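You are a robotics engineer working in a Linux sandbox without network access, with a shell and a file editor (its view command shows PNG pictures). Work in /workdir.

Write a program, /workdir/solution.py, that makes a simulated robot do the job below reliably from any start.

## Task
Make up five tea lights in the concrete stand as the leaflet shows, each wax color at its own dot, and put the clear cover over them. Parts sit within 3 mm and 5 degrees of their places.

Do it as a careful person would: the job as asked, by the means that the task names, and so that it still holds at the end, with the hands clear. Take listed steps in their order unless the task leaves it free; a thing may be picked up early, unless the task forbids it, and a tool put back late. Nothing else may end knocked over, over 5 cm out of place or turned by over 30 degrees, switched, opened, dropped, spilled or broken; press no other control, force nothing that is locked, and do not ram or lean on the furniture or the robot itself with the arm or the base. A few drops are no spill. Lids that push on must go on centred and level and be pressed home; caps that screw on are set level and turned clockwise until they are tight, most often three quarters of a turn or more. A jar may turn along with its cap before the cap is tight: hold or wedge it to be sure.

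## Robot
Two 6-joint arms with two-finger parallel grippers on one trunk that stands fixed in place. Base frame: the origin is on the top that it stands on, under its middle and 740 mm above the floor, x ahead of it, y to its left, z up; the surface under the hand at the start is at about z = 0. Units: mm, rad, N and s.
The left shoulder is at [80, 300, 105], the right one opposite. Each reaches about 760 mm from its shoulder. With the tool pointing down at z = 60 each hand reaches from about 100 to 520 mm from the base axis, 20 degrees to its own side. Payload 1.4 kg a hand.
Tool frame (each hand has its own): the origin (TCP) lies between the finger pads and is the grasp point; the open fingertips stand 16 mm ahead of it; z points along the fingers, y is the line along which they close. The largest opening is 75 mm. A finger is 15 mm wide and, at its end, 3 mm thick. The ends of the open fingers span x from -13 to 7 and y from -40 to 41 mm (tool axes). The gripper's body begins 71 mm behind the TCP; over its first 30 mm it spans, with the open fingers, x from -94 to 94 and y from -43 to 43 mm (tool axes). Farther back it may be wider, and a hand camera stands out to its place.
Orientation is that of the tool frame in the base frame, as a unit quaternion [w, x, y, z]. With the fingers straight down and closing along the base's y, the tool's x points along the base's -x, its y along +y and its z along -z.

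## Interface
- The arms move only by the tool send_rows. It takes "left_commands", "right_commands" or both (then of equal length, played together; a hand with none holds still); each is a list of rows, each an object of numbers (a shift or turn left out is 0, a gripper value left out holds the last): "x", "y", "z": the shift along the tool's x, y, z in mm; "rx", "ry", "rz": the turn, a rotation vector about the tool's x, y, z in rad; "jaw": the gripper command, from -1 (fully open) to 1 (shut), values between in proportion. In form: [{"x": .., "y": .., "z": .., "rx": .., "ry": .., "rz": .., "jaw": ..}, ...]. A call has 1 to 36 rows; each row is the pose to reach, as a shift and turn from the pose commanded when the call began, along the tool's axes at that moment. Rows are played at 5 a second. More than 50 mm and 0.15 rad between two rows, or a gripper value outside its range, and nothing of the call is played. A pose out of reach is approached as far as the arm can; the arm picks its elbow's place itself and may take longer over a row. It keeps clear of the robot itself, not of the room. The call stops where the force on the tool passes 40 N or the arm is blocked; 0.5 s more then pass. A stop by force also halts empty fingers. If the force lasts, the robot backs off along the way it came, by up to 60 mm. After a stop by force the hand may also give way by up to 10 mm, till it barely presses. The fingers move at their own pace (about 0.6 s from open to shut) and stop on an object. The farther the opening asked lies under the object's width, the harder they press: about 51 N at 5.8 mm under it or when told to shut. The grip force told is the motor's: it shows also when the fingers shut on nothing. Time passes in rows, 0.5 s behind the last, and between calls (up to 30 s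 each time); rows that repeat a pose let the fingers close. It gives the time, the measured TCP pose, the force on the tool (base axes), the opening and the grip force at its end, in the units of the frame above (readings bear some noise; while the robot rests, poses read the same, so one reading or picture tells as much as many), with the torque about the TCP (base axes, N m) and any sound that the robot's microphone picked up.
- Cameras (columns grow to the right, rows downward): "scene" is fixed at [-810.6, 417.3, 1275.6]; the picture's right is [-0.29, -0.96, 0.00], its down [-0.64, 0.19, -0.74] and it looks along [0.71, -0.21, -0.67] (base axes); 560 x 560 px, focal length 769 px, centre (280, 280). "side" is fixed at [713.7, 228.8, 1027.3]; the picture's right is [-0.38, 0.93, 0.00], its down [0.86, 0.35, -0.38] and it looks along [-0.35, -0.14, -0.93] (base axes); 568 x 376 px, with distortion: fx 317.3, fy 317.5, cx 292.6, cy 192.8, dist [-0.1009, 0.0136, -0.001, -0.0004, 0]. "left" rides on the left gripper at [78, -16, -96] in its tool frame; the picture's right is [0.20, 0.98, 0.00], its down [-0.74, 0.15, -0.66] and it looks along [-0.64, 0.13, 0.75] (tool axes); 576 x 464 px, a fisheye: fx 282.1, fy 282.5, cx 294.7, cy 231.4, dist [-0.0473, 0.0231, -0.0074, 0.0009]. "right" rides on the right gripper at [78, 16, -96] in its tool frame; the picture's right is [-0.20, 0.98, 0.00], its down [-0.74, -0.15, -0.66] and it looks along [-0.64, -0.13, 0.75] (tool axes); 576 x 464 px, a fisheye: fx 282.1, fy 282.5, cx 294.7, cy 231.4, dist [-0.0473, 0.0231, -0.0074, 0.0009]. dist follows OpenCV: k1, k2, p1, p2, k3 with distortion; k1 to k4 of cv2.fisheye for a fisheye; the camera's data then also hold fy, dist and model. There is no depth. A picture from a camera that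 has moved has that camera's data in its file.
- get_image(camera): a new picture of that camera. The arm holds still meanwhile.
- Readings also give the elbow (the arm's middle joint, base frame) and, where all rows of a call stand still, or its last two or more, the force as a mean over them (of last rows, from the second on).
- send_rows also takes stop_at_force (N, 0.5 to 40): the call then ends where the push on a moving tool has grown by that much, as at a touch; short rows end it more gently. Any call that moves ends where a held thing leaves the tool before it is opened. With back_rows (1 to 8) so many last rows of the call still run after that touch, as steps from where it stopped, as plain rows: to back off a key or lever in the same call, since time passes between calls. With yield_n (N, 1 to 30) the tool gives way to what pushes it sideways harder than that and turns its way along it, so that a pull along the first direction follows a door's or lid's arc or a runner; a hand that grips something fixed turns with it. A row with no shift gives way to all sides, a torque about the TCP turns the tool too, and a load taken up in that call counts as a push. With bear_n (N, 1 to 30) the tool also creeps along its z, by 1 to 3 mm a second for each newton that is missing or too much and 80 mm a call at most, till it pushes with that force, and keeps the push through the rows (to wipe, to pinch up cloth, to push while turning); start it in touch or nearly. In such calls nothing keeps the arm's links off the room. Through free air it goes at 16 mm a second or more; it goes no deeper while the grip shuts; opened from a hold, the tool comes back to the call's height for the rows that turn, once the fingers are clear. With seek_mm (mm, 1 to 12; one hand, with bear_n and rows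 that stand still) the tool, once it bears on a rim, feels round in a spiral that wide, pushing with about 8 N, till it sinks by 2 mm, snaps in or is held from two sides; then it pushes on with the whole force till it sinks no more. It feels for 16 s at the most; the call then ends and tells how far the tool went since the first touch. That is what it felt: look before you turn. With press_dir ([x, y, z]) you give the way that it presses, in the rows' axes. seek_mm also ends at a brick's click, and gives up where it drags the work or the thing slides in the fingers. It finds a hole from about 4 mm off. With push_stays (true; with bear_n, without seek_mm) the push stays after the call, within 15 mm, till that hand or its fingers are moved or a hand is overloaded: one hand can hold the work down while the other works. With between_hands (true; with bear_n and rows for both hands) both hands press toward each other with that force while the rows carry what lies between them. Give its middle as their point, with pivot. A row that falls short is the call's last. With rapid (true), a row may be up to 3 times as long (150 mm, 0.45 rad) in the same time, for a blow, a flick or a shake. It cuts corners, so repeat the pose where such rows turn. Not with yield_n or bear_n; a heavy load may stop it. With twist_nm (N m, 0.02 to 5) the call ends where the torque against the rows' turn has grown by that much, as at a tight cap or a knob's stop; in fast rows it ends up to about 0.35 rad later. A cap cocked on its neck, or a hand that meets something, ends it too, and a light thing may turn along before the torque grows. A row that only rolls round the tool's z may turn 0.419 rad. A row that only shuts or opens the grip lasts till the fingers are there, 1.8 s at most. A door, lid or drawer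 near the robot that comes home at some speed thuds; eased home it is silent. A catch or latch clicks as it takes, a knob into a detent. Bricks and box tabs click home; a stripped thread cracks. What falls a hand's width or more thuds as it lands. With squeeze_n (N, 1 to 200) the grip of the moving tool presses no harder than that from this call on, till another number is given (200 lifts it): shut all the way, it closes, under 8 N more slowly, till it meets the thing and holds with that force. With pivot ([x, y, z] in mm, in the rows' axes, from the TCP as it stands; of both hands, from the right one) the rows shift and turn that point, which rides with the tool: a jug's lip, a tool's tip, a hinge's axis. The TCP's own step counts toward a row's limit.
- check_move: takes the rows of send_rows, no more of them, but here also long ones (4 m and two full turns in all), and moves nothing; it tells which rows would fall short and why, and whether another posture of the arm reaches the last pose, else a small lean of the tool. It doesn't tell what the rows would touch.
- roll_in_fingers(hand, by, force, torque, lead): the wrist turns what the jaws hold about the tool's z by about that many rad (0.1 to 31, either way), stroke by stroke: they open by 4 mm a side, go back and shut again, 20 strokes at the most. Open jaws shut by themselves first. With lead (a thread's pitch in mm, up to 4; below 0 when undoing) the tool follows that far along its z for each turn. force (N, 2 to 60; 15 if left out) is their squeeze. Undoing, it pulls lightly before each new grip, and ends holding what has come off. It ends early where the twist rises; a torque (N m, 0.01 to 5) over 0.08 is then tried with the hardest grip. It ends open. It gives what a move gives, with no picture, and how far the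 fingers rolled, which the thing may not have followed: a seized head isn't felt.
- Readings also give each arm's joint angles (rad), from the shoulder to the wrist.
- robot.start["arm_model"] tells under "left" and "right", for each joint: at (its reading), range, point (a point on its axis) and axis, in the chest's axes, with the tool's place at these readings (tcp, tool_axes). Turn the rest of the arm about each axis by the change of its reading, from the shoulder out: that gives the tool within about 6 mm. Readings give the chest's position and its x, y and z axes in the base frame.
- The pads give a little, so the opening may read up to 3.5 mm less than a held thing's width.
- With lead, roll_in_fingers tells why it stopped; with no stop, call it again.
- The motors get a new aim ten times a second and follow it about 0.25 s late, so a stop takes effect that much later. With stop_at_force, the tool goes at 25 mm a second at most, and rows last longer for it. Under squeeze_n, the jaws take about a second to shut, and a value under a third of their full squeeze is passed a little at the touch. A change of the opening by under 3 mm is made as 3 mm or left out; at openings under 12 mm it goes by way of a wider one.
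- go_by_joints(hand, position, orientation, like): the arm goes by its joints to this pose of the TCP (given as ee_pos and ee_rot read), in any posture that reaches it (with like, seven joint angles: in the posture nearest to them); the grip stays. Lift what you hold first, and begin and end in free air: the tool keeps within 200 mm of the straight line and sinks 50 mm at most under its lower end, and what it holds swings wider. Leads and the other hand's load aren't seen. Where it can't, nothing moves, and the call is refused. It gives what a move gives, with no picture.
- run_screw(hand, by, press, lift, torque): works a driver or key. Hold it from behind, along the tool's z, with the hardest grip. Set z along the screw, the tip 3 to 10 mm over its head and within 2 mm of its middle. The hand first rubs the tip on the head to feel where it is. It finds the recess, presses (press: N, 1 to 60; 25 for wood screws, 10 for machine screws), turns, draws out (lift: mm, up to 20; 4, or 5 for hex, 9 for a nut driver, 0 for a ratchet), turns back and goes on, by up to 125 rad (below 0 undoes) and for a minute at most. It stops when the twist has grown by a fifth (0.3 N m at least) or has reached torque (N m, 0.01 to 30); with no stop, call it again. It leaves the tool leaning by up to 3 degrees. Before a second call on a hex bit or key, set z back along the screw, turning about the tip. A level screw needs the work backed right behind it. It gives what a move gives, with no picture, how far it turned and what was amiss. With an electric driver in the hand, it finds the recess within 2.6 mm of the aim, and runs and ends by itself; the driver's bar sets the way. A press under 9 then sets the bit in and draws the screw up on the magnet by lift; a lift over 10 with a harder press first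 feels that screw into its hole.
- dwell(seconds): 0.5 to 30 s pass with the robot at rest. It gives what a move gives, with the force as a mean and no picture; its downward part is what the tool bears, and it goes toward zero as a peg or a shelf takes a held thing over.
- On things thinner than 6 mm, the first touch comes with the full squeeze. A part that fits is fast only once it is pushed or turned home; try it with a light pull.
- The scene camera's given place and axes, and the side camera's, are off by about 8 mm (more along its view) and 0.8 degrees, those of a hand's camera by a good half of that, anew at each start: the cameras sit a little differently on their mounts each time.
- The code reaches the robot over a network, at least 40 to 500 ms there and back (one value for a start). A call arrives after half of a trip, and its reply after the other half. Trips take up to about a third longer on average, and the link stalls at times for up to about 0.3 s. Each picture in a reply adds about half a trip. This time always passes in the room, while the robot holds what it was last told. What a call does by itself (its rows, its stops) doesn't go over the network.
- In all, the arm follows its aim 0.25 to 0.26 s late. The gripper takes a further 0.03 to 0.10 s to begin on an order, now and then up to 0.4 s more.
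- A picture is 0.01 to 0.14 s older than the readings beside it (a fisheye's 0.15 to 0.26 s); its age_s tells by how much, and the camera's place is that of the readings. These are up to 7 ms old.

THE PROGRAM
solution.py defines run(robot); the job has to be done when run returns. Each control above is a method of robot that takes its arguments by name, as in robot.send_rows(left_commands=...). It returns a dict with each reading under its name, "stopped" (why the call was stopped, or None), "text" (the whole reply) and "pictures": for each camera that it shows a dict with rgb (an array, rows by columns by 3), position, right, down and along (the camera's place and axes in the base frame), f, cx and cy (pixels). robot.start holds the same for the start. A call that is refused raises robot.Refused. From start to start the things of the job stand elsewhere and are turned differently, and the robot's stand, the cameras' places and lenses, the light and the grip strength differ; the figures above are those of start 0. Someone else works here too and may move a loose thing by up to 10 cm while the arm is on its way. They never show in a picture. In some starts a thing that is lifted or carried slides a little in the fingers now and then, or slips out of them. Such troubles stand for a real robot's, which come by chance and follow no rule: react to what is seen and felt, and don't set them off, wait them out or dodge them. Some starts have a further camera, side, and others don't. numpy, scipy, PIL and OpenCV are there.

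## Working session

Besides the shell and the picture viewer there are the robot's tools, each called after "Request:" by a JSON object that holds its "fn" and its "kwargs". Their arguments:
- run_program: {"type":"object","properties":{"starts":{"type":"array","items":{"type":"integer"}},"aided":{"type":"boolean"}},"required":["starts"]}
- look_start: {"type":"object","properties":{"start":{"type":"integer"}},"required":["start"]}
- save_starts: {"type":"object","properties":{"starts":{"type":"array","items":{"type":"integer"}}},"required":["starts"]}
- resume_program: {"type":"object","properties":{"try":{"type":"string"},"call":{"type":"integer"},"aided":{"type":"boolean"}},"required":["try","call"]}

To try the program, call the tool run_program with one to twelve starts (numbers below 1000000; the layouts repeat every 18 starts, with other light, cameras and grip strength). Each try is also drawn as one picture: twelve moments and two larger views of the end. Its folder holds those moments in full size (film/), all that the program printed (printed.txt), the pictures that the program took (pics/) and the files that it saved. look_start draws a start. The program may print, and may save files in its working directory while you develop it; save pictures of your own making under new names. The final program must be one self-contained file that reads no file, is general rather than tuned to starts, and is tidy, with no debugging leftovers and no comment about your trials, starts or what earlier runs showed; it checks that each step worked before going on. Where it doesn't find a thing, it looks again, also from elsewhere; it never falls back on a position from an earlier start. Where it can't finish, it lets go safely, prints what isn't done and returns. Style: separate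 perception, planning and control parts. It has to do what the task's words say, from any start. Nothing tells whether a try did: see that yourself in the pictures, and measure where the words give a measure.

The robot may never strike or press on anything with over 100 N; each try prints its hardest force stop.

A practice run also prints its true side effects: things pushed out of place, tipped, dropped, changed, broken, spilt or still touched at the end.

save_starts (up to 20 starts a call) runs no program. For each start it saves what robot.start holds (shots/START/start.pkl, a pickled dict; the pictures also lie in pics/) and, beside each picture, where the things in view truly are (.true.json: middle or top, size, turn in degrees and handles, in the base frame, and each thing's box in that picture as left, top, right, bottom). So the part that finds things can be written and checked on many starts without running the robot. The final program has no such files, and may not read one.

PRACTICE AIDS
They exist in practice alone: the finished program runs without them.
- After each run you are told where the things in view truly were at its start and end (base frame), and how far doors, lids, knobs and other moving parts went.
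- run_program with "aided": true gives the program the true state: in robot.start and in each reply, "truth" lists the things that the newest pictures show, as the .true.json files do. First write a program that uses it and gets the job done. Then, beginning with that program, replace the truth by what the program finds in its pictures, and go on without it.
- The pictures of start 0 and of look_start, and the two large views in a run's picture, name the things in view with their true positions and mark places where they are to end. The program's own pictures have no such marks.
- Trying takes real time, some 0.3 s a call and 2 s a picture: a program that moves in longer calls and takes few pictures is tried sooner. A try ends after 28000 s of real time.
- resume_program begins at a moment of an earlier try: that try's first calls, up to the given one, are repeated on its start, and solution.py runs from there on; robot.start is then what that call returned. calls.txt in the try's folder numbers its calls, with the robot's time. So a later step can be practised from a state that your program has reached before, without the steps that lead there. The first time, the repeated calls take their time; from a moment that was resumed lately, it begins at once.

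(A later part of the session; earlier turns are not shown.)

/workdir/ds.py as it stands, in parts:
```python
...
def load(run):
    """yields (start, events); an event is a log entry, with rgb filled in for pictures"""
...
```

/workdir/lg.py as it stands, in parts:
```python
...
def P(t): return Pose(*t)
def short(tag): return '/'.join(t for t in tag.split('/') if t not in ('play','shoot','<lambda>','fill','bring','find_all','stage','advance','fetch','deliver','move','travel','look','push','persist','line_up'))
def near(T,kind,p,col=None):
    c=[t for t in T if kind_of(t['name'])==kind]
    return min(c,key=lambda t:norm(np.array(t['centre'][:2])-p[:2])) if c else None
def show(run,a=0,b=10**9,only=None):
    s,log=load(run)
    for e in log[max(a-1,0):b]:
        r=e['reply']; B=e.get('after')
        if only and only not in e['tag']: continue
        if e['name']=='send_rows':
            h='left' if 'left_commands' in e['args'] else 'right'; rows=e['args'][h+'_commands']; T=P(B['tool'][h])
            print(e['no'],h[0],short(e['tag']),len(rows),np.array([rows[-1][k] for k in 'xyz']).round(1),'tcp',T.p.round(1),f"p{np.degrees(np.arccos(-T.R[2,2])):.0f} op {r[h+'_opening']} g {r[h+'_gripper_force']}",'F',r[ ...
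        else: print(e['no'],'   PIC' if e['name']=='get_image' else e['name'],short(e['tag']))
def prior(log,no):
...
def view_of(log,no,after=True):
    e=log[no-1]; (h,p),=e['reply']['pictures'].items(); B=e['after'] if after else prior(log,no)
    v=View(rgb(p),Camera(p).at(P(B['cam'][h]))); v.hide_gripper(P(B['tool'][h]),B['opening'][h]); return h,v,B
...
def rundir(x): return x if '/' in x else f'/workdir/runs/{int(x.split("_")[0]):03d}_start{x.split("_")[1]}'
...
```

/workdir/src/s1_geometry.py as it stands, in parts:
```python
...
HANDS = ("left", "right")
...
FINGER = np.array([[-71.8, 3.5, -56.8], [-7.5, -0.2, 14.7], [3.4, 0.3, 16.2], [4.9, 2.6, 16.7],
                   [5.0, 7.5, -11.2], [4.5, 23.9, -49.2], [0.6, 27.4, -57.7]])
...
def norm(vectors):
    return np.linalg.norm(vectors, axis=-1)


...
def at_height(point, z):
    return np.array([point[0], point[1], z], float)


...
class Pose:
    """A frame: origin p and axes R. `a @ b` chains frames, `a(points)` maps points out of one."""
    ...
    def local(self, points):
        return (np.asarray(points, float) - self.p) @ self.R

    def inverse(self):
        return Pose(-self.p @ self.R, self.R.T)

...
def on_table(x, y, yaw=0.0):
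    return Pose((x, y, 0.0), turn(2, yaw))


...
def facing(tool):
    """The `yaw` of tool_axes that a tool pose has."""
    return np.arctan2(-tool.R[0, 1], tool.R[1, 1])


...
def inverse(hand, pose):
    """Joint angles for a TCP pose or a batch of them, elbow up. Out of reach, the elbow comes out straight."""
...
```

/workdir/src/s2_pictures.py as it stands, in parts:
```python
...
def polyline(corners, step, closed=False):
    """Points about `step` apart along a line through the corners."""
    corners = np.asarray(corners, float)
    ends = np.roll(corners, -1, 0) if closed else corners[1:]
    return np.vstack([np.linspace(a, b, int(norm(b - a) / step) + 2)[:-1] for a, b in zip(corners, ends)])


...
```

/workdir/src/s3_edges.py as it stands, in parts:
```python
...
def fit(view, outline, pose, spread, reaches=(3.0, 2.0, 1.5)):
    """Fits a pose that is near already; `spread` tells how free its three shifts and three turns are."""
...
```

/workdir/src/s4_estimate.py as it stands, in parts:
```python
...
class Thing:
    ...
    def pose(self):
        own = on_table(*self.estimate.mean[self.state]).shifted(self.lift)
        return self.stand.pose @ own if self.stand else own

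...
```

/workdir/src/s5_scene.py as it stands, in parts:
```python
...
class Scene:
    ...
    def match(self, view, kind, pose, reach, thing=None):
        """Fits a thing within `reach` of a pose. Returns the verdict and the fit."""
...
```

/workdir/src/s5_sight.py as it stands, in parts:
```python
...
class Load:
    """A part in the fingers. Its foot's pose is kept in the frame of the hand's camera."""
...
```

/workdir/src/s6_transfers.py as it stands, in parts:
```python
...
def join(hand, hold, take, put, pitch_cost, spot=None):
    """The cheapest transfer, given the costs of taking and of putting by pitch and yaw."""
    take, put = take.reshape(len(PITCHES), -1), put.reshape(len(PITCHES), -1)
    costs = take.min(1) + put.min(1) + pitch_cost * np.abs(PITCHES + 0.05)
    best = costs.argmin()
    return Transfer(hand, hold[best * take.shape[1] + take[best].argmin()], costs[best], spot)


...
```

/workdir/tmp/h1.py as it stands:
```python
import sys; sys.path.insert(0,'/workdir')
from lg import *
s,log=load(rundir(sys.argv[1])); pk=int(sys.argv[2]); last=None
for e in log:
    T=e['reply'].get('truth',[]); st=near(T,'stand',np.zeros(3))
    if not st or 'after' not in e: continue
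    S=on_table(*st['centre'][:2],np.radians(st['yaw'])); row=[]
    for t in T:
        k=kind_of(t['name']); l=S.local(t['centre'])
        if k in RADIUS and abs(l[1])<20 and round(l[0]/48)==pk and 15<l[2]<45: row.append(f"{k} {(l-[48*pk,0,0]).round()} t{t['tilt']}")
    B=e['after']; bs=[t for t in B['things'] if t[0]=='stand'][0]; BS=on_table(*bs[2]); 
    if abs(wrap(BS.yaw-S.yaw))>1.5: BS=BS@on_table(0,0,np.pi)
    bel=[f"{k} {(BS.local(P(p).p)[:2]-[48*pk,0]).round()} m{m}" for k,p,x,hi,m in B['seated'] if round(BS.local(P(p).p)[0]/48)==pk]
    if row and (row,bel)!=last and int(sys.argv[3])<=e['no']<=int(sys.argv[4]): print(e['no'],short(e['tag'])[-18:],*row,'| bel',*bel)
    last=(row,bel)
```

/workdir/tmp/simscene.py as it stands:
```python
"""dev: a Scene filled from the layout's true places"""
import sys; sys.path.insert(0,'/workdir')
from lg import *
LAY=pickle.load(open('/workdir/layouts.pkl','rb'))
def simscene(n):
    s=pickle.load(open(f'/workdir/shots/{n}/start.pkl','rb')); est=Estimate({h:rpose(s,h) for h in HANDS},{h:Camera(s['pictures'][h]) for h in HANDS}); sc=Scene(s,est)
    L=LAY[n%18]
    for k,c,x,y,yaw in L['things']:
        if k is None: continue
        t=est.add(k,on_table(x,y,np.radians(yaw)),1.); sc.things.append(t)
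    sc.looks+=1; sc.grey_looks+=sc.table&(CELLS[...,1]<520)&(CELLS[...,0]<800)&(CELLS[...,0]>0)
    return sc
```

View /workdir/tmp/m.png

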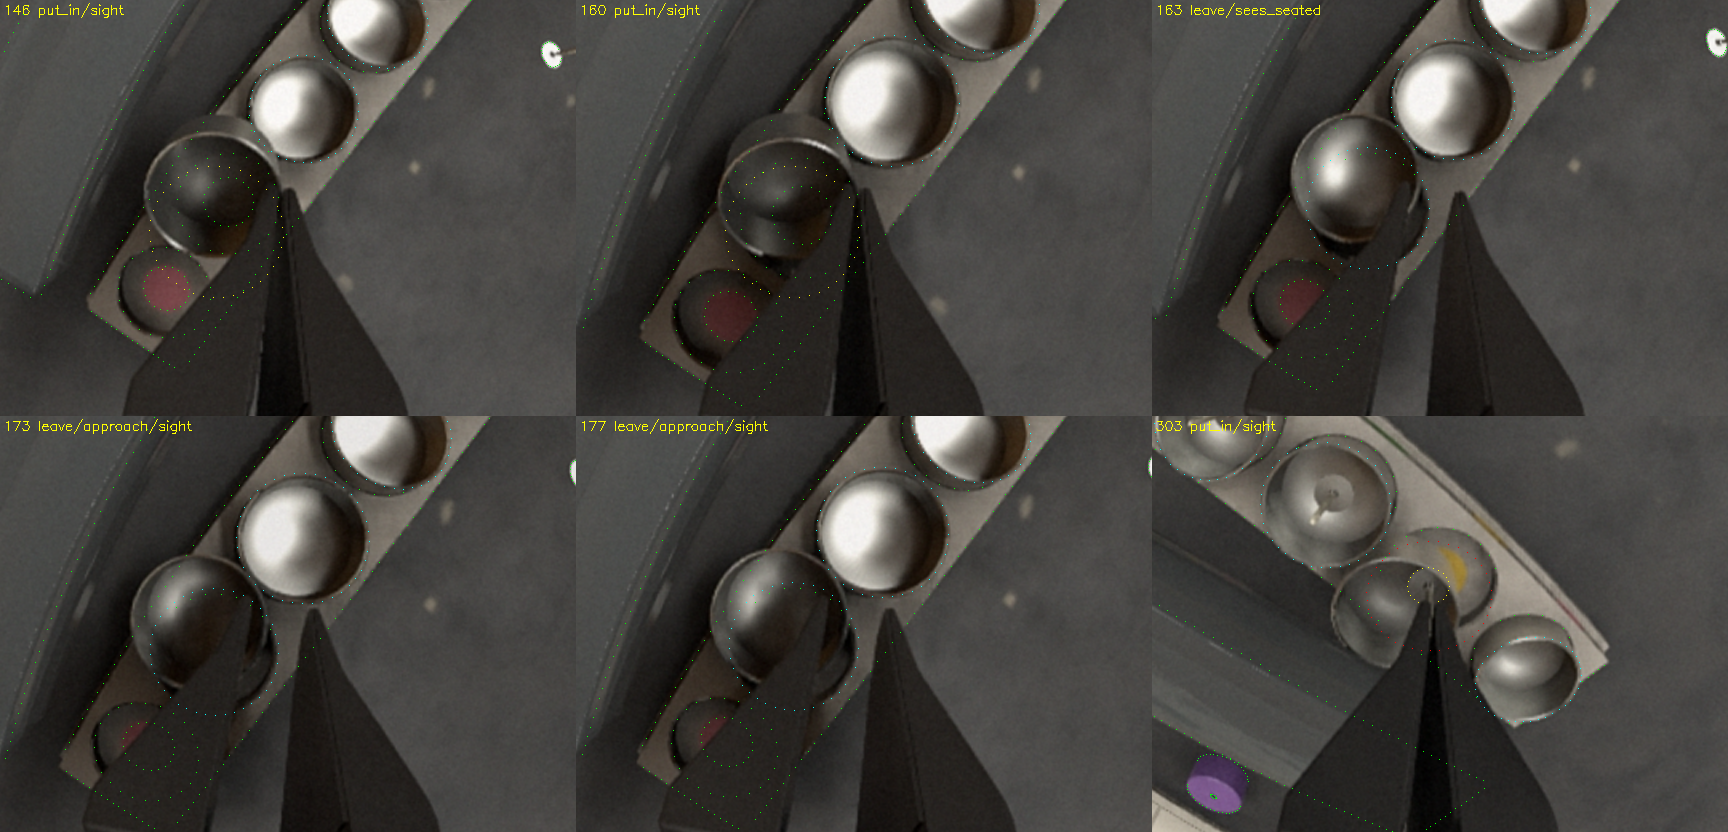

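```bash
cd /workdir/tmp && sed -i 's/if not st or .after. not in e: continue/if not st or "after" not in e or e["no"]<60: continue/' h1.py && python3 h1.py 32_158 -1 140 520 | cut -c1-150 | awk 'NR<8 || NR%4==0' | head -32; python3 ../lg.py 32_158 128 146 | cut -c1-140; python3 ../lg.py 32_158 -z 134 136 138 140 142 144
```

```text
147 put_in/glide cup [12.  9. 40.] t18 | bel
149 put_in/glide cup [12.  9. 40.] t19 | bel
153 put_in/glide cup [11. 10. 40.] t19 | bel
157 put_in/glide cup [ 8. 10. 30.] t24 | bel
161 leave/release/grip cup [ 9. 11. 30.] t14 | bel cup [-0.  0.] m0
162 leave/withdraw cup [10. 10. 29.] t0 | bel cup [-0.  0.] m0
163 leave/sees_seated cup [10. 10. 29.] t0 | bel cup [2. 2.] m0
166 leave/sees_seated cup [10. 10. 29.] t0 | bel cup [2. 2.] m1
178 eave/close_on/grip cup [ 9.  9. 29.] t1 | bel cup [3. 1.] m0
220 leave/sees_seated cup [ 9.  9. 29.] t0 | bel cup [3. 1.] m3
238 put_in/sight cup [ 9.  9. 29.] t0 | bel cup [3. 1.] m7
259 put_in/sight cup [ 9.  9. 29.] t0 | bel cup [3. 1.] m11
282 put_in/sight cup [ 9.  9. 29.] t0 | bel cup [3. 1.] m15
302 put_in/glide cup [ 9.  9. 29.] t0 wick [ 3.  1. 38.] t0 | bel cup [3. 1.] m18
310 recover/grip cup [ 6.  6. 28.] t26 wick [ 2. -1. 34.] t1 | bel cup [3. 1.] m18
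319 put_in/glide cup [ 4.  4. 27.] t22 wick [ 3.  1. 39.] t1 | bel cup [3. 1.] m18
330 put_in/glide cup [ 3.  4. 27.] t21 wick [ 3.  1. 34.] t5 | bel cup [3. 1.] m18
336 put_in/glide cup [ 3.  4. 27.] t20 wick [ 2.  1. 34.] t8 | bel cup [4. 1.] m0
341 leave/withdraw cup [ 3.  4. 27.] t20 wick [-1.  1. 33.] t13 | bel cup [4. 1.] m0 wick [4. 1.] m0
348 leave/sees_seated cup [ 3.  4. 27.] t20 wick [-2. -1. 32.] t13 | bel cup [4. 1.] m2 wick [4. 1.] m3
353 ave/approach/glide cup [ 3.  3. 26.] t19 wick [-5. -4. 30.] t21 | bel cup [4. 1.] m2 wick [4. 1.] m5
393 put_in/sight cup [ 3.  3. 27.] t19 wick [-6. -3. 31.] t19 | bel cup [4. 1.] m2 wick [4. 1.] m7
401 put_in/sight cup [ 3.  3. 27.] t19 wick [-6. -3. 31.] t19 | bel cup [4. 1.] m2 wick [4. 1.] m11
420 put_in/sight cup [ 3.  3. 27.] t19 wick [-6. -3. 31.] t19 | bel cup [4. 1.] m2 wick [4. 1.] m15
431 ick/approach/sight cup [ 3.  3. 27.] t19 wick [-6. -3. 31.] t19 | bel cup [4. 1.] m2 wick [4. 1.] m19
445 put_in/sight cup [ 3.  3. 27.] t19 wick [-6. -3. 31.] t19 | bel cup [4. 1.] m5 wick [4. 1.] m23
474 recover/withdraw cup [ 1.  0. 21.] t0 wick [ 1. -1. 28.] t0 | bel cup [4. 1.] m7 wick [4. 1.] m24
488 ick/approach/sight cup [-0.  0. 21.] t0 wick [-0.  0. 28.] t0 wax [-0.  0. 23.] t0 | bel cup [4. 1.] m7 wick [4. 1.] m24 wax [-0.  0.] m0
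128    PIC pick/approach/sight
129 l pick/approach/glide 13 [-1.9  0.1  9.9] tcp [616.1 326.2  30.5] p25 op 17.4 g 0.0 F [5.7, 1.8, 0.7] 
130    PIC pick/approach/sight
131 l pick/approach/glide 13 [-0.   0.4  0.3] tcp [616.7 324.   29.8] p25 op 17.4 g 0.1 F [4.7, 1.3, 1.6] 
132    PIC pick/approach/sight
133 l pick/approach/glide 13 [0.3 1.1 0.1] tcp [614.9 322.7  30. ] p25 op 17.4 g 0.0 F [2.5, 0.4, 1.0] 
134    PIC pick/approach/sight
135 l pick/approach/glide 13 [0.  2.9 0.2] tcp [612.9 321.1  30. ] p25 op 17.4 g 0.1 F [-1.5, 0.3, 1.1] 
136    PIC pick/approach/sight
137 l pick/approach/glide 13 [0.3 3.3 0.2] tcp [611.  320.3  33.4] p25 op 17.4 g 0.0 F [-2.3, -1.1, -0.8] 
138    PIC pick/approach/sight
139    PIC pick/approach/sight
140 l pick/grasp/close_on/grip 6 [0. 0. 0.] tcp [611.3 317.4  37.6] p26 op 2.2 g 12.0 F [2.6, 1.0, 1.4] 
141    PIC pick/sight
142    PIC pick/sight
143 l pick/take_up/withdraw 9 [ 26.5  -1.2 -54. ] tcp [611.2 317.3  92. ] p26 op 2.2 g 11.7 F [-4.2, -1.3, -0.2] 
144    PIC pick/take_up
145 l put_in/go 23 [-50.6 240.7 -14.6] tcp [382.1 236.6  81.4] p26 op 1.9 g 11.6 F [0.5, -0.3, 0.2] 
146    PIC put_in/sightTraceback (most recent call last):
  File "/workdir/tmp/../lg.py", line 43, in <module>
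    sheet([pic(log,n,*{'-p':(1.,None),'-z':(1.6,(120,70,480,330)),'-Z':(3.,(210,130,390,290))}[z]) for n in nos],min(3,len(nos)))
           ~~~^^^^^^^^^^^^^^^^^^^^^^^^^^^^^^^^^^^^^^^^^^^^^^^^^^^^^^^^^^^^^^^^^^^^^^^^^^^^^^^^^^^^
  File "/workdir/tmp/../lg.py", line 24, in pic
    h,v,B=view_of(log,no); im=cv2.resize(v.raw[...,::-1],None,fx=sc,fy=sc,interpolation=cv2.INTER_CUBIC); eye=v.camera.pose.p
          ~~~~~~~^^^^^^^^
  File "/workdir/tmp/../lg.py", line 21, in view_of
    e=log[no-1]; (h,p),=e['reply']['pictures'].items(); B=e['after'] if after else prior(log,no)
                 ^^^^^^
ValueError: not enough values to unpack (expected 1, got 0)
```

View /workdir/tmp/m.png

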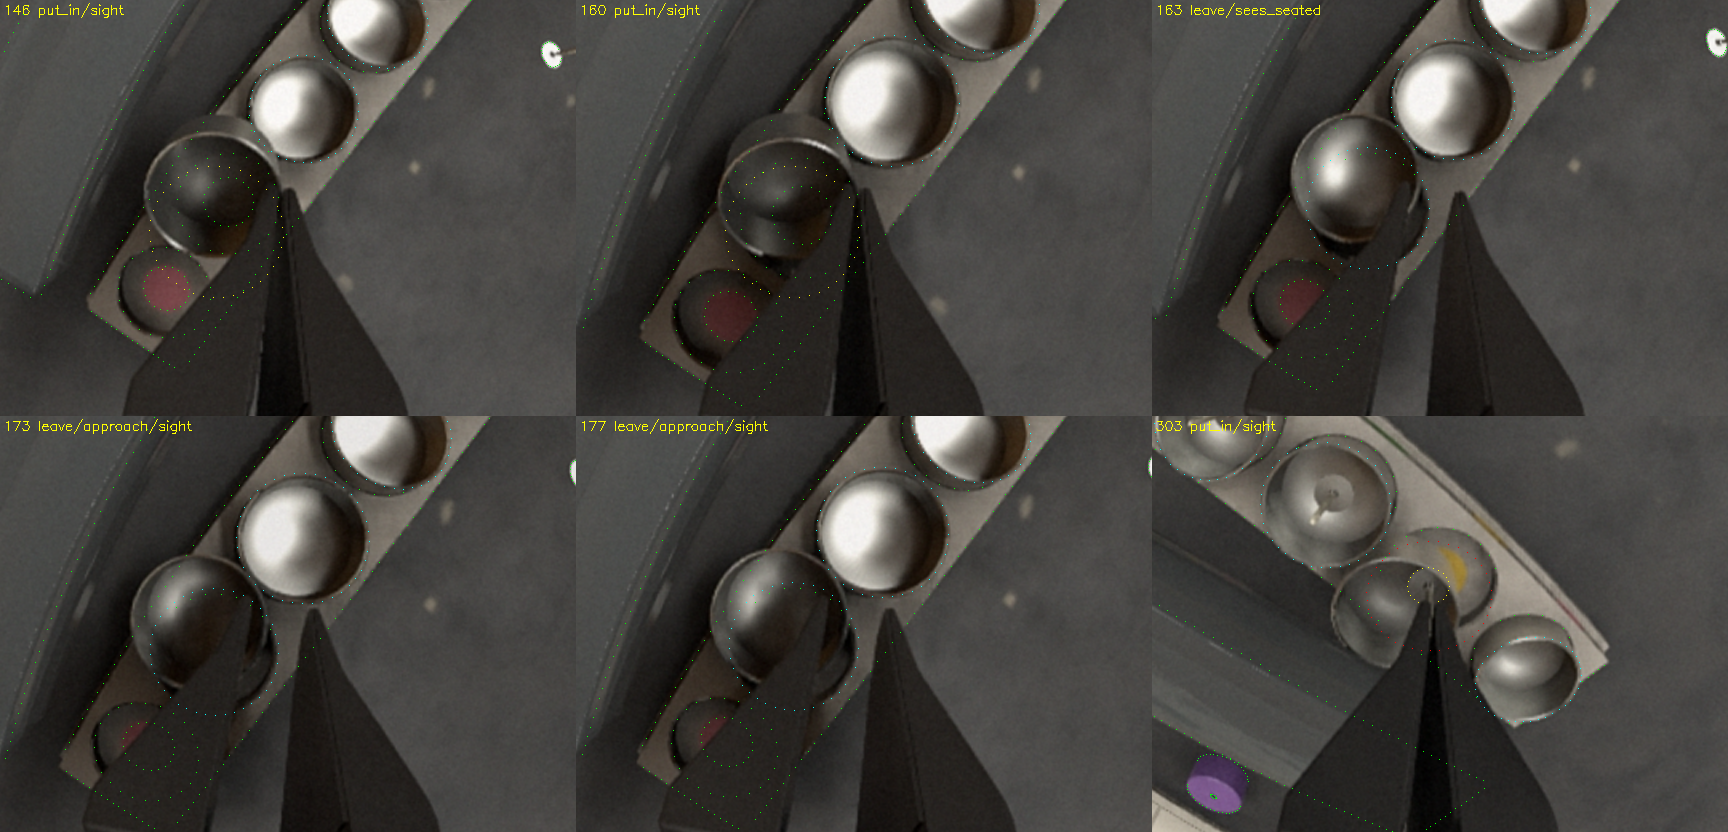

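```bash
cd /workdir/tmp && python3 ../lg.py 32_158 120 128 | cut -c1-140; python3 ../lg.py 32_158 -z 128 130 132 136 141 144
```

```text
120    PIC put_in/sight
121 l leave/release/grip 2 [0. 0. 0.] tcp [367.7 221.2  38.7] p1 op 13.6 g 0.1 F [1.7, 0.7, 0.2] 
122 l leave/withdraw 6 [ -0.7   2.  -29.8] tcp [368.  221.1  65.9] p1 op 13.6 g 0.0 F [0.1, -0.7, -0.8] 
123    PIC leave/sees_seated
124 l pick/approach/go 20 [-107.7   87.6  -12.8] tcp [498.9 259.4  86.8] p16 op 17.4 g 0.0 F [-2.9, -0.3, -0.7] 
125 l pick/approach/go 27 [-127.6  -42.4    4.7] tcp [612.9 327.4  65.5] p25 op 17.4 g 0.1 F [-7.0, -1.2, -0.8] 
126    PIC pick/approach/sight
127 l pick/approach/glide 13 [-4.9 -0.1 22.3] tcp [613.7 326.5  38.5] p25 op 17.4 g 0.1 F [2.6, 0.6, -0.1] 
128    PIC pick/approach/sight
```

View /workdir/tmp/m.png

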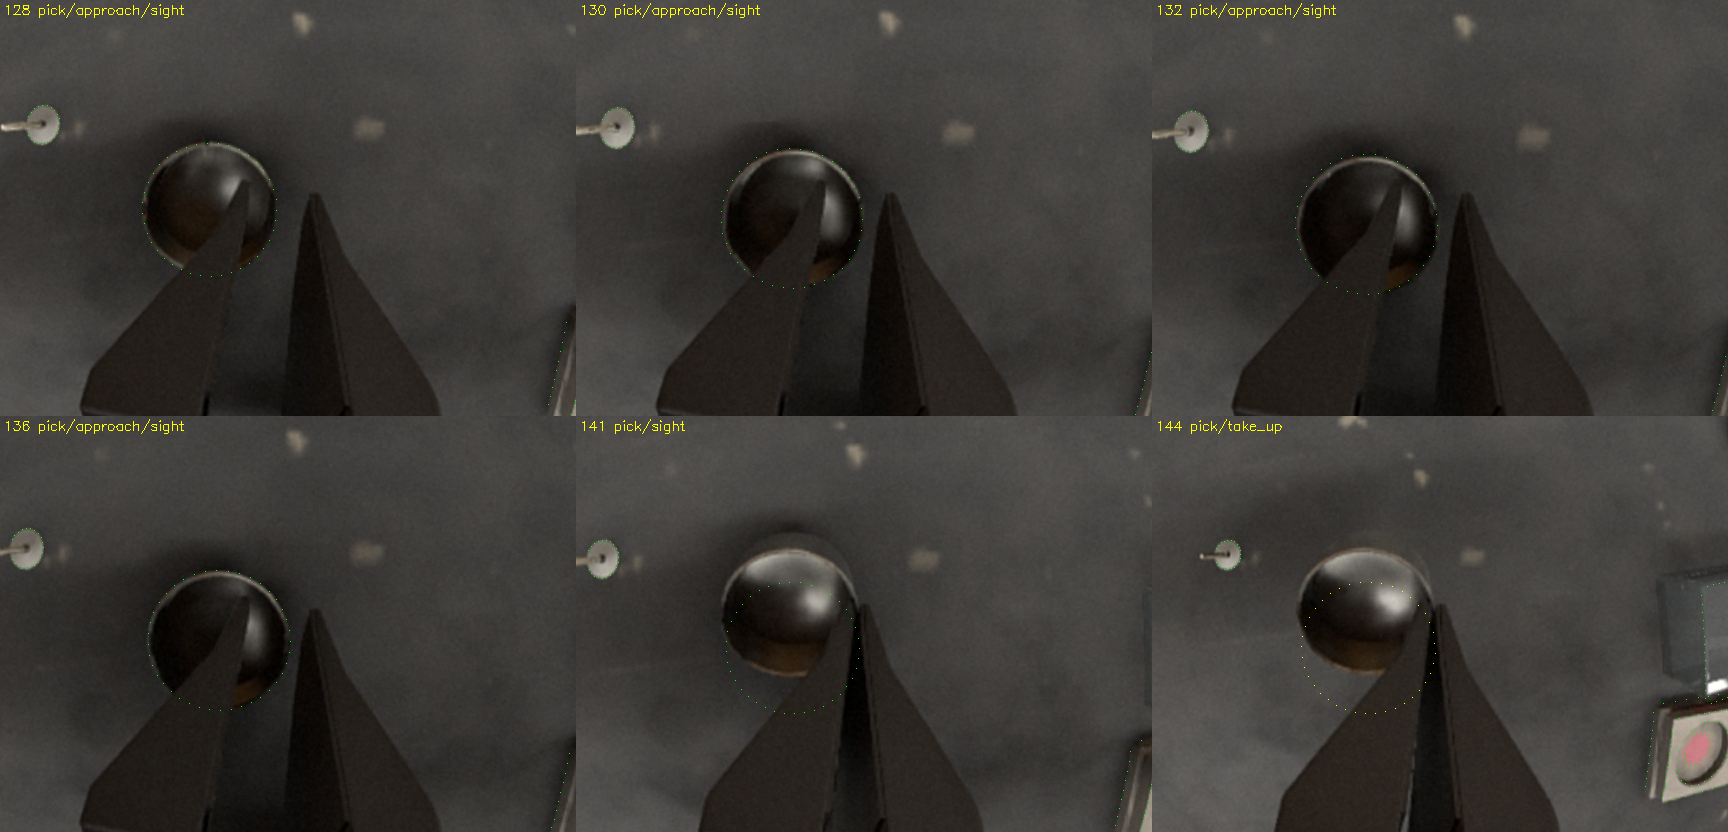

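```bash
cd /workdir/tmp && cat > ld2.py <<'E'
"""dataset: held parts"""
import sys; sys.path.insert(0,'/workdir')
from lg import *
out=[]
for d in sorted(glob.glob('/workdir/runs/03[12]_start*')+glob.glob('/workdir/runs/027_start*')):
    s,log=load(d); carry=0; had=False
    for i,e in enumerate(log):
        B=e.get('after')
        if not B: continue
        if B['load'] and not had: carry+=1; k=0
        had=bool(B['load'])
        if e['name']!='get_image' or not B['load'] or B['load'][0]=='cover' or 'take_up' not in e['tag'] and 'put_' not in e['tag']: continue
        h,v,_=view_of(log,e['no']); kind,seen=B['load'][0],P(B['load'][1]); seat=P(B['tool'][h]).inverse()@P(B['cam'][h])
        foot=P(B['cam'][h])@seen; T=log[i+1]['reply'].get('truth',[]) if 0 else next(x['reply']['truth'] for x in log[i::-1] if 'truth' in x['reply'])
        L=Load(kind,seen); f=L.fit(v,seat,2.,.15); w=L.fit(v,seat,10.,4.) if f.support<.82 else f
        W=P(B['cam'][h])@w.pose
        out.append((d[-12:].replace('_start','_').strip('/'),carry,e['no'],kind,short(e['tag']),f.support,norm(f.pose.p-seen.p),w.support,norm(w.pose.p-seen.p),np.degrees(np.arccos(foot.R[2,2].clip(-1,1))),f.seen,B['opening'][h]))
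pickle.dump(out,open('ld2.pkl','wb'))
E
time python3 ld2.py; cat > ld3.py <<'E'
import pickle,numpy as np,itertools
D=pickle.load(open('ld2.pkl','rb'))
for kind in('cup','wick','wax'):
    for tag in('take_up','put_'):
        a=np.array([r[5] for r in D if r[3]==kind and tag in r[4]]); print(kind,tag,len(a),np.percentile(a,[0,1,3,10,30,50]).round(2))
for key,g in itertools.groupby(D,lambda r:r[:2]):
    g=list(g)
    if g[0][5]<.6 or max(r[5] for r in g)<.72: print(*key,g[0][2],g[0][3],g[0][4][-18:],f'op{g[0][11]}',' '.join(f'{r[5]:.2f}' for r in g[:6]),'| wide',' '.join(f'{r[7]:.2f}/{r[8]:.0f}' for r in g[:3]))
E
python3 ld3.py | cut -c1-170 | head -50
```

```text
cup take_up 237 [0.17 0.24 0.31 0.54 0.74 0.84]
cup put_ 808 [0.3  0.39 0.55 0.66 0.76 0.81]
wick take_up 192 [0.09 0.18 0.61 0.95 1.   1.  ]
wick put_ 820 [0.05 0.14 0.18 0.27 0.44 0.61]
wax take_up 187 [0.63 0.69 0.77 0.86 0.98 1.  ]
wax put_ 694 [0.26 0.32 0.39 0.5  0.75 0.98]
027_126 3 119 cup k/pick_far/take_up op4.8 0.40 0.77 | wide 0.60/11 0.74/1
027_126 6 198 cup k/pick_far/take_up op2.2 0.48 0.91 | wide 0.96/2 0.91/1
027_127 4 157 cup pick/take_up op3.1 0.59 0.78 0.81 0.81 | wide 0.59/2 0.89/5 0.74/3
027_127 7 216 cup k/pick_far/take_up op3.1 0.48 1.00 | wide 0.72/4 1.00/1
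027_127 13 367 wick pick/take_up op1.3 0.57 0.76 | wide 0.57/2 0.71/6
027_128 6 186 cup k/pick_far/take_up op3.0 0.45 0.81 | wide 0.85/7 0.81/1
027_129 4 124 cup pick/take_up op3.8 0.58 0.37 0.33 0.52 0.41 | wide 0.48/8 0.81/8 0.70/9
027_130 5 139 cup k/pick_far/take_up op2.9 0.39 0.92 | wide 0.81/3 0.92/0
027_131 3 92 cup pick/take_up op3.0 0.54 0.81 0.81 0.81 | wide 0.58/5 0.81/2 0.85/3
027_132 5 171 cup k/pick_far/take_up op4.0 0.24 0.78 | wide 0.65/6 0.78/1
027_132 7 214 cup k/pick_far/take_up op4.0 0.17 0.55 | wide 0.78/6 0.65/4
027_133 5 145 cup k/pick_far/take_up op3.1 0.43 0.88 | wide 0.85/4 0.88/0
027_134 4 145 cup pick/take_up op3.9 0.52 0.63 | wide 0.82/8 0.93/11
027_134 6 189 cup k/pick_far/take_up op2.7 0.34 0.81 | wide 0.74/1 0.85/2
027_137 7 228 cup k/pick_far/take_up op2.9 0.30 0.82 | wide 0.91/4 0.95/4
027_143 12 289 wick pick/take_up op1.4 0.09 0.45 0.69 0.18 0.36 | wide 0.05/11 0.50/12 0.18/13
031_138 7 197 wick pick/take_up op1.4 0.18 0.59 0.32 0.59 | wide 0.18/13 0.55/6 0.62/2
031_138 13 445 wax /set_down/put_down op34.8 0.31 | wide 1.00/12
031_140 5 154 cup pick/take_up op2.4 0.67 0.67 | wide 0.63/1 0.85/1
031_144 5 175 cup k/pick_far/take_up op4.3 0.33 0.66 | wide 0.58/12 0.66/2
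031_145 7 188 cup k/pick_far/take_up op4.4 0.38 0.69 | wide 0.88/6 0.72/0
031_146 3 93 cup pick/take_up op2.4 0.70 0.59 | wide 0.70/3 0.59/4
031_157 5 151 cup pick/take_up op2.9 0.59 0.89 0.85 0.89 0.81 | wide 0.67/4 0.89/1 0.85/1
032_138 8 200 wick pick/take_up op1.4 0.18 0.32 0.62 0.50 0.32 | wide 0.27/11 0.32/8 0.65/0
032_145 7 203 cup k/pick_far/take_up op4.1 0.34 0.66 | wide 0.62/13 0.66/0
032_145 13 349 wick pick/take_up op1.5 0.55 0.77 | wide 0.64/1 0.77/8
032_148 5 160 cup k/pick_far/take_up op3.6 0.43 0.81 | wide 0.92/8 0.84/5
032_150 3 166 cup k/pick_far/take_up op3.4 0.38 0.86 | wide 0.83/3 0.86/1
032_150 5 204 cup k/pick_far/take_up op4.4 0.24 0.96 | wide 0.75/10 0.96/1
032_151 5 149 cup k/pick_far/take_up op3.7 0.28 0.47 | wide 0.88/3 0.57/5
032_152 6 201 cup k/pick_far/take_up op3.6 0.46 0.47 | wide 0.85/4 0.50/4
032_152 9 262 wick pick/take_up op1.5 0.59 0.71 0.61 0.56 | wide 0.76/2 0.38/17 0.38/13
032_153 11 278 wick pick/take_up op1.6 0.69 0.56 0.69 0.56 0.36 0.45 | wide 0.67/1 0.69/2 0.69/3
032_155 5 156 cup k/pick_far/take_up op3.0 0.42 0.70 | wide 0.91/3 0.91/4
032_155 7 212 cup k/pick_far/take_up op3.7 0.22 0.58 | wide 0.47/12 0.52/6
032_155 12 314 wick pick/take_up op1.4 0.71 0.52 | wide 0.71/0 0.71/10
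032_158 4 144 cup pick/take_up op2.2 0.30 0.30 0.30 0.39 0.30 0.30 | wide 0.72/19 0.37/13 0.35/13
032_162 4 131 cup pick/take_up op3.2 0.54 0.85 0.77 0.73 0.77 0.80 | wide 0.50/1 0.85/1 0.77/5
032_162 5 157 cup k/pick_far/take_up op3.6 0.30 0.77 | wide 0.86/6 0.77/3
real	3m43.572s
user	3m37.827s
sys	0m4.691s
```

```bash
cd /workdir/tmp && cat > h2.py <<'E'
import sys; sys.path.insert(0,'/workdir')
from lg import *
s,log=load(rundir(sys.argv[1])); kind=sys.argv[4]
for e in log[int(sys.argv[2])-1:int(sys.argv[3])]:
    B=e['after']; h=next((h for h in HANDS if h+'_commands' in e['args']),e['args'].get('camera')); T=P(B['tool'][h]); t=near(e['reply'].get('truth',[]),kind,T.p)
    b=min((x for x in B['things'] if x[0]==kind),key=lambda x:norm(x[2][:2]-T.p[:2]),default=None)
    print(e['no'],e['name'][:4],short(e['tag'])[-14:],'tcp',T.p.round(1),'read',e['reply'].get(h+'_ee_pos',''),'true',t and (t['centre'],t['tilt']),'bel',b and b[2][:2].round(1))
E
python3 h2.py 32_158 125 144 cup | cut -c1-175; cat > h3.py <<'E'
import sys; sys.path.insert(0,'/workdir')
from lg import *
C=Counter(); odd=[]
for d in sorted(glob.glob('/workdir/runs/03[12]_start*')+glob.glob('/workdir/runs/027_start*')):
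    s,log=load(d)
    for i,e in enumerate(log):
        if 'pick/grasp/close_on' in e['tag'] and log[i+1]['name']=='get_image':
            n=1+(log[i+2]['name']=='get_image'); B=log[i+n+1]['after']; k=B['load'] and B['load'][0]
            g=sum(1 for _ in itertools.takewhile(lambda x:'line_up' in x['tag'],log[i-1::-1]) if _['name']=='send_rows')
            h='left' if 'left_commands' in e['args'] else 'right'; T=P(e['after']['tool'][h])
            C[k,'pics',n]+=1; C[k,'glides',g]+=1
            if k=='cup' and (n==2 or g>4): odd.append(f"{d[-12:].replace('_start','_').strip('/')}#{e['no']} pics{n} gl{g} p{np.degrees(np.arccos(-T.R[2,2])):.0f} op{e['reply'][h+'_opening']}")
print(sorted(C.items(),key=str)); print(*odd,sep='; ')
E
python3 h3.py
```

```text
125 send ck/approach/go tcp [612.9 327.4  65.5] read [619.5, 327.9, 66.3] true ([636.0, 332.0, 11.0], 0) bel [630.5 335.7]
126 get_ approach/sight tcp [612.5 326.8  65.5] read  true ([636.0, 332.0, 11.0], 0) bel [630.6 335.8]
127 send approach/glide tcp [613.7 326.5  38.5] read [620.5, 326.2, 39.2] true ([636.0, 332.0, 11.0], 0) bel [630.6 335.8]
128 get_ approach/sight tcp [613.7 325.7  38.1] read  true ([636.0, 332.0, 11.0], 0) bel [630.6 335.8]
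129 send approach/glide tcp [616.1 326.2  30.5] read [623.1, 325.4, 31.7] true ([635.0, 332.0, 11.0], 0) bel [630.6 335.8]
130 get_ approach/sight tcp [616.2 326.1  30.6] read  true ([635.0, 332.0, 11.0], 0) bel [630.5 335.7]
131 send approach/glide tcp [616.7 324.   29.8] read [623.6, 324.2, 30.9] true ([634.0, 332.0, 11.0], 0) bel [630.5 335.7]
132 get_ approach/sight tcp [616.8 324.6  29.7] read  true ([634.0, 332.0, 11.0], 0) bel [630.4 335.7]
133 send approach/glide tcp [614.9 322.7  30. ] read [621.7, 322.3, 31.1] true ([633.0, 330.0, 11.0], 0) bel [630.4 335.7]
134 get_ approach/sight tcp [614.9 322.5  30. ] read  true ([633.0, 330.0, 11.0], 0) bel [627.9 333.7]
135 send approach/glide tcp [612.9 321.1  30. ] read [619.8, 320.8, 31.0] true ([630.0, 328.0, 11.0], 0) bel [627.9 333.7]
136 get_ approach/sight tcp [612.8 321.3  29.9] read  true ([630.0, 328.0, 11.0], 0) bel [625.2 331.7]
137 send approach/glide tcp [611.  320.3  33.4] read [618.0, 319.8, 34.4] true ([627.0, 327.0, 11.0], 0) bel [625.2 331.7]
138 get_ approach/sight tcp [611.4 319.4  33.6] read  true ([627.0, 327.0, 11.0], 0) bel [625.3 331.7]
139 get_ approach/sight tcp [611.4 319.4  33.7] read  true ([627.0, 327.0, 11.0], 0) bel [622.4 330.8]
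140 send /close_on/grip tcp [611.3 317.4  37.6] read [617.9, 316.9, 38.3] true ([637.0, 317.0, 16.0], 17) bel [622.4 330.8]
141 get_ pick/sight tcp [611.2 316.9  37.8] read  true ([637.0, 317.0, 16.0], 17) bel [622.4 330.7]
142 get_ pick/sight tcp [611.2 316.8  37.8] read  true ([637.0, 317.0, 16.0], 17) bel [602.3 593.5]
143 send ke_up/withdraw tcp [611.2 317.3  92. ] read [617.9, 317.2, 92.8] true ([635.0, 316.0, 69.0], 17) bel [602.3 593.5]
144 get_ pick/take_up tcp [610.5 316.9  91.6] read  true ([635.0, 316.0, 69.0], 17) bel [602.2 593.6]
[(('cup', 'glides', 2), 162), (('cup', 'glides', 3), 24), (('cup', 'glides', 4), 17), (('cup', 'glides', 5), 4), (('cup', 'glides', 6), 4), (('cup', 'glides', 7), 1), (('cup', 'pics', 1), 208), (('cup', 'pics', 2), 4), (('wax', 'glides', 2), 153), (('wax', 'glides', 3), 28), (('wax', 'glides', 4), 6), (('wax', 'glides', 5), 2), (('wax', 'glides', 6), 1), (('wax', 'pics', 1), 190), (('wick', 'glides', 2), 156), (('wick', 'glides', 3), 27), (('wick', 'glides', 4), 5), (('wick', 'glides', 5), 3), (('wick', 'pics', 1), 190), (('wick', 'pics', 2), 1)]
027_126#166 pics1 gl6 p30 op2.2; 027_129#120 pics2 gl2 p3 op3.8; 027_134#141 pics2 gl5 p40 op3.9; 027_137#141 pics1 gl5 p36 op2.9; 027_143#104 pics1 gl6 p39 op4.2; 027_143#190 pics1 gl7 p40 op2.9; 031_145#163 pics2 gl2 p3 op3.0; 032_148#208 pics1 gl6 p36 op3.6; 032_154#190 pics1 gl5 p27 op2.9; 032_158#105 pics1 gl5 p3 op3.4; 032_158#140 pics2 gl6 p26 op2.2
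```

```bash
cd /workdir/tmp && grep -n "^FINGER" -A3 ../src/s1_geometry.py; cat > h4.py <<'E'
import sys; sys.path.insert(0,'/workdir')
from lg import *
for r,n in (('32_158',140),('27_126',166),('27_134',141),('27_137',141),('27_143',104),('27_143',190),('32_148',208),('32_154',190),('32_158',105)):
    s,log=load(rundir(r)); h='left' if 'left_commands' in log[n-1]['args'] else 'right'; row=[]
    seq=list(itertools.takewhile(lambda x:'line_up' in x['tag'],log[n-2::-1]))[::-1]
    for i,e in enumerate(seq):
        if e['name']!='send_rows': continue
        B=seq[i+1]['after']; T=P(B['tool'][h]); b=min((x for x in B['things'] if x[0]=='cup'),key=lambda x:norm(x[2][:2]-T.p[:2])); t=near(e['reply']['truth'],'cup',T.p)
        C=on_table(*b[2][:2],facing(T)); side=1 if h=='left' else -1
        pts=C.local(T(polyline((FINGER+[0,8.5,0])*[1,side,1],.3))); ins=pts[pts[:,2]<22]
        row.append(f"{t['centre'][0]:.0f},{t['centre'][1]:.0f}"+(f" z{ins[:,2].min():.0f} x{ins[:,0].min():.0f}..{ins[:,0].max():.0f} r{norm(ins[:,:2]).max():.0f}" if len(ins) else ''))
    print(r,h[0],f'p{np.degrees(np.arccos(-T.R[2,2])):.0f}',' | '.join(row))
E
python3 h4.py | cut -c1-250
```

```text
49:FINGERTIP = 16.0
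50-# A finger's outline in the tool frame, y counted outward from its pad: back edge, tip, front edge.
51:FINGER = np.array([[-71.8, 3.5, -56.8], [-7.5, -0.2, 14.7], [3.4, 0.3, 16.2], [4.9, 2.6, 16.7],
52-                   [5.0, 7.5, -11.2], [4.5, 23.9, -49.2], [0.6, 27.4, -57.7]])
53-
54-
32_158 l p25 636,332 z22 x-1..1 r28 | 635,332 z14 x-13..18 r32 | 634,332 z13 x-14..18 r32 | 633,330 z14 x-15..17 r32 | 630,328 z13 x-14..18 r31 | 627,327 z17 x-15..8 r33
27_126 l p30 636,143 | 636,143 z7 x-10..10 r35 | 636,143 z8 x-10..9 r35 | 636,143 z7 x-11..9 r36 | 636,143 z16 x-3..8 r31 | 636,143 z13 x-7..9 r33
27_134 l p39 621,28 z20 x-6..-4 r32 | 621,28 | 621,28 z12 x-7..9 r33 | 621,28 z5 x-14..9 r36 | 621,28 z8 x-11..10 r35
27_137 r p36 613,-63 z19 x-8..-3 r33 | 613,-63 | 613,-63 z13 x-8..8 r32 | 613,-63 z10 x-10..8 r36 | 613,-63 z10 x-9..9 r34
27_143 l p39 678,225 | 678,225 z7 x-13..8 r34 | 678,225 z11 x-9..9 r33 | 677,227 z10 x-9..9 r32 | 677,227 z4 x-16..8 r38 | 677,227 z10 x-9..10 r34
27_143 l p39 665,517 z19 x-13..-8 r34 | 665,517 | 665,517 | 665,517 z13 x-7..9 r33 | 664,517 z6 x-14..7 r36 | 664,517 z13 x-6..8 r33 | 664,517 z10 x-9..9 r33
32_148 l p36 648,525 | 648,525 z18 x-9..-4 r33 | 648,525 | 648,525 | 647,526 z3 x-16..8 r36 | 646,526 z8 x-10..9 r34
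32_154 l p27 603,484 | 603,484 z9 x-9..9 r33 | 603,484 z13 x-6..9 r34 | 603,484 z8 x-9..10 r35 | 603,484 z12 x-6..10 r33
32_158 l p3 571,388 | 571,388 | 571,388 z13 x-9..11 r32 | 571,388 z11 x-10..12 r35 | 571,388 z10 x-10..13 r34
```

```bash
cd /workdir/tmp && cat > h5.py <<'E'
import sys; sys.path.insert(0,'/workdir')
from lg import *
from simscene import simscene
sc=simscene(14)
for r in ('32_158','32_150','32_162','32_148','32_151','32_145'):
    s,log=load(rundir(r)); row=[]
    for i,e in enumerate(log):
        if e['name']!='get_image' or 'sees_seated' not in e['tag']: continue
        B=e['after']
        if max(B['filled'])>1: continue
        h,v,B=view_of(log,e['no']); T=P(B['tool'][h]); c=min((P(p).p for k,p,*_ in B['seated']),key=lambda p:norm(p-T.p))
        sc.things=[]; verdict,f=sc.match(v,'cup',Pose(at_height(c,18.)),18.)
        row.append(f"{e['no']}:{verdict[0]}"+(f" {f.support:.2f} z{f.pose.p[2]:.0f} d{norm((f.pose.p-c)[:2]):.0f}" if f else ''))
    print(r,' | '.join(row))
E
python3 h5.py | cut -c1-260; cat ../exp/inj.py
```

```text
32_158 72:a 0.44 z18 d6 | 91:f 0.59 z18 d5 | 123:a 0.39 z17 d5 | 163:f 0.79 z18 d12 | 166:f 0.75 z19 d12 | 169:a 0.40 z18 d4 | 220:u 0.53 z19 d6
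32_150 85:u 0.47 z16 d10 | 109:a 0.44 z17 d4 | 193:u 0.59 z19 d8 | 236:f 0.62 z18 d7 | 278:a 0.31 z19 d3
32_162 68:u 0.47 z18 d8 | 103:f 0.56 z16 d4 | 144:u 0.53 z17 d6 | 188:f 0.68 z15 d4 | 233:a 0.38 z15 d7
32_148 81:u 0.53 z17 d6 | 108:u 0.46 z17 d7 | 148:u 0.47 z20 d8 | 193:u 0.53 z16 d5 | 241:u 0.49 z19 d7
32_151 68:u 0.50 z18 d6 | 89:u 0.51 z19 d6 | 108:u 0.50 z15 d4 | 135:u 0.51 z18 d7 | 176:a 0.38 z17 d2
32_145 67:u 0.49 z17 d5 | 99:a 0.42 z18 d8 | 137:u 0.53 z18 d8 | 189:a 0.38 z19 d11 | 237:f 0.56 z15 d4
import random
_put_in, _put_cover, _pocket, _sits = Hand.put_in, Hand.put_cover, Scene.pocket, Hand.sits_well
INJ = dict(off=np.zeros(3), done=set(), n=Counter())
def pocket(self, k): return _pocket(self, k) + INJ['off']
def put_in(self, k, yaw):
    kind = self.load.kind; rng = random.Random(int(self.robot.start['left_ee_pos'][0] * 10) + k * 7 + len(kind))
    keep = dict(RELEASE_HEIGHT)
    if (kind, k) not in INJ['done']:
        INJ['done'].add((kind, k)); INJ['n'][kind] += 1; n = INJ['n'][kind]; a = rng.randrange(8) * np.pi / 4
        size = {'cup': 2.2 if n in (1, 3, 5) else 0, 'wick': 3.5 if n == 2 else 0, 'wax': 2.5 if n in (4, 5) else 0}[kind]
        if kind == 'wax' and n == 5: RELEASE_HEIGHT['wax'] = 32.
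        INJ['off'] = size * heading(facing(self.carrying(Pose(R=turn(2, yaw)))) + a)
        if size: print('INJ', kind, k, size, round(np.degrees(a)))
    try: _put_in(self, k, yaw)
    finally: INJ['off'] = np.zeros(3); RELEASE_HEIGHT.update(keep)
def put_cover(self, yaw):
    seen = self.load.seen; INJ['n']['cover'] += 1; n = INJ['n']['cover']
    if n == 1:
        a = int(self.robot.start['left_ee_pos'][0] * 10) % 4
        self.load.seen = seen @ Pose(5.5 * heading(a * np.pi / 2)); print('INJ cover', a)
    try: _put_cover(self, yaw)
    finally:
        if self.load: self.load.seen = seen
def sits_well(self, part, k):
    if part.kind != 'cover': return _sits(self, part, k)
    start = self.arm.tool; ok = _sits(self, part, k); print('cover verdict', ok)
    for shift in COVER_VIEWS + [(0., -75., 25.), (0., 75., 25.)]:
        with suppress(Setback):
            self.go(start.shifted(turn(2, facing(start)) @ shift), FULL_OPENING); self.arm.glide(self.arm.tool); self.shoot()
    mid = self.scene.middle(k); at = lambda z: Pose(mid + z * UP - start.R @ [-1., 0., FINGERTIP], start.R)
    with suppress(Setback):
        self.go(at(80.), 30.); self.arm.glide(at(66.)); self.look(); got = self.arm.glide(at(45.), sideways=False)
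        print('probe', got, self.arm.tool([-1., 0., FINGERTIP])[2].round(1), self.arm.reply[self.name + '_wrist_force']); self.shoot(); self.arm.travel([at(75.)])
    return INJ['n']['cover'] > 1
Scene.pocket, Hand.put_in, Hand.put_cover, Hand.sits_well = pocket, put_in, put_cover, sits_well
```

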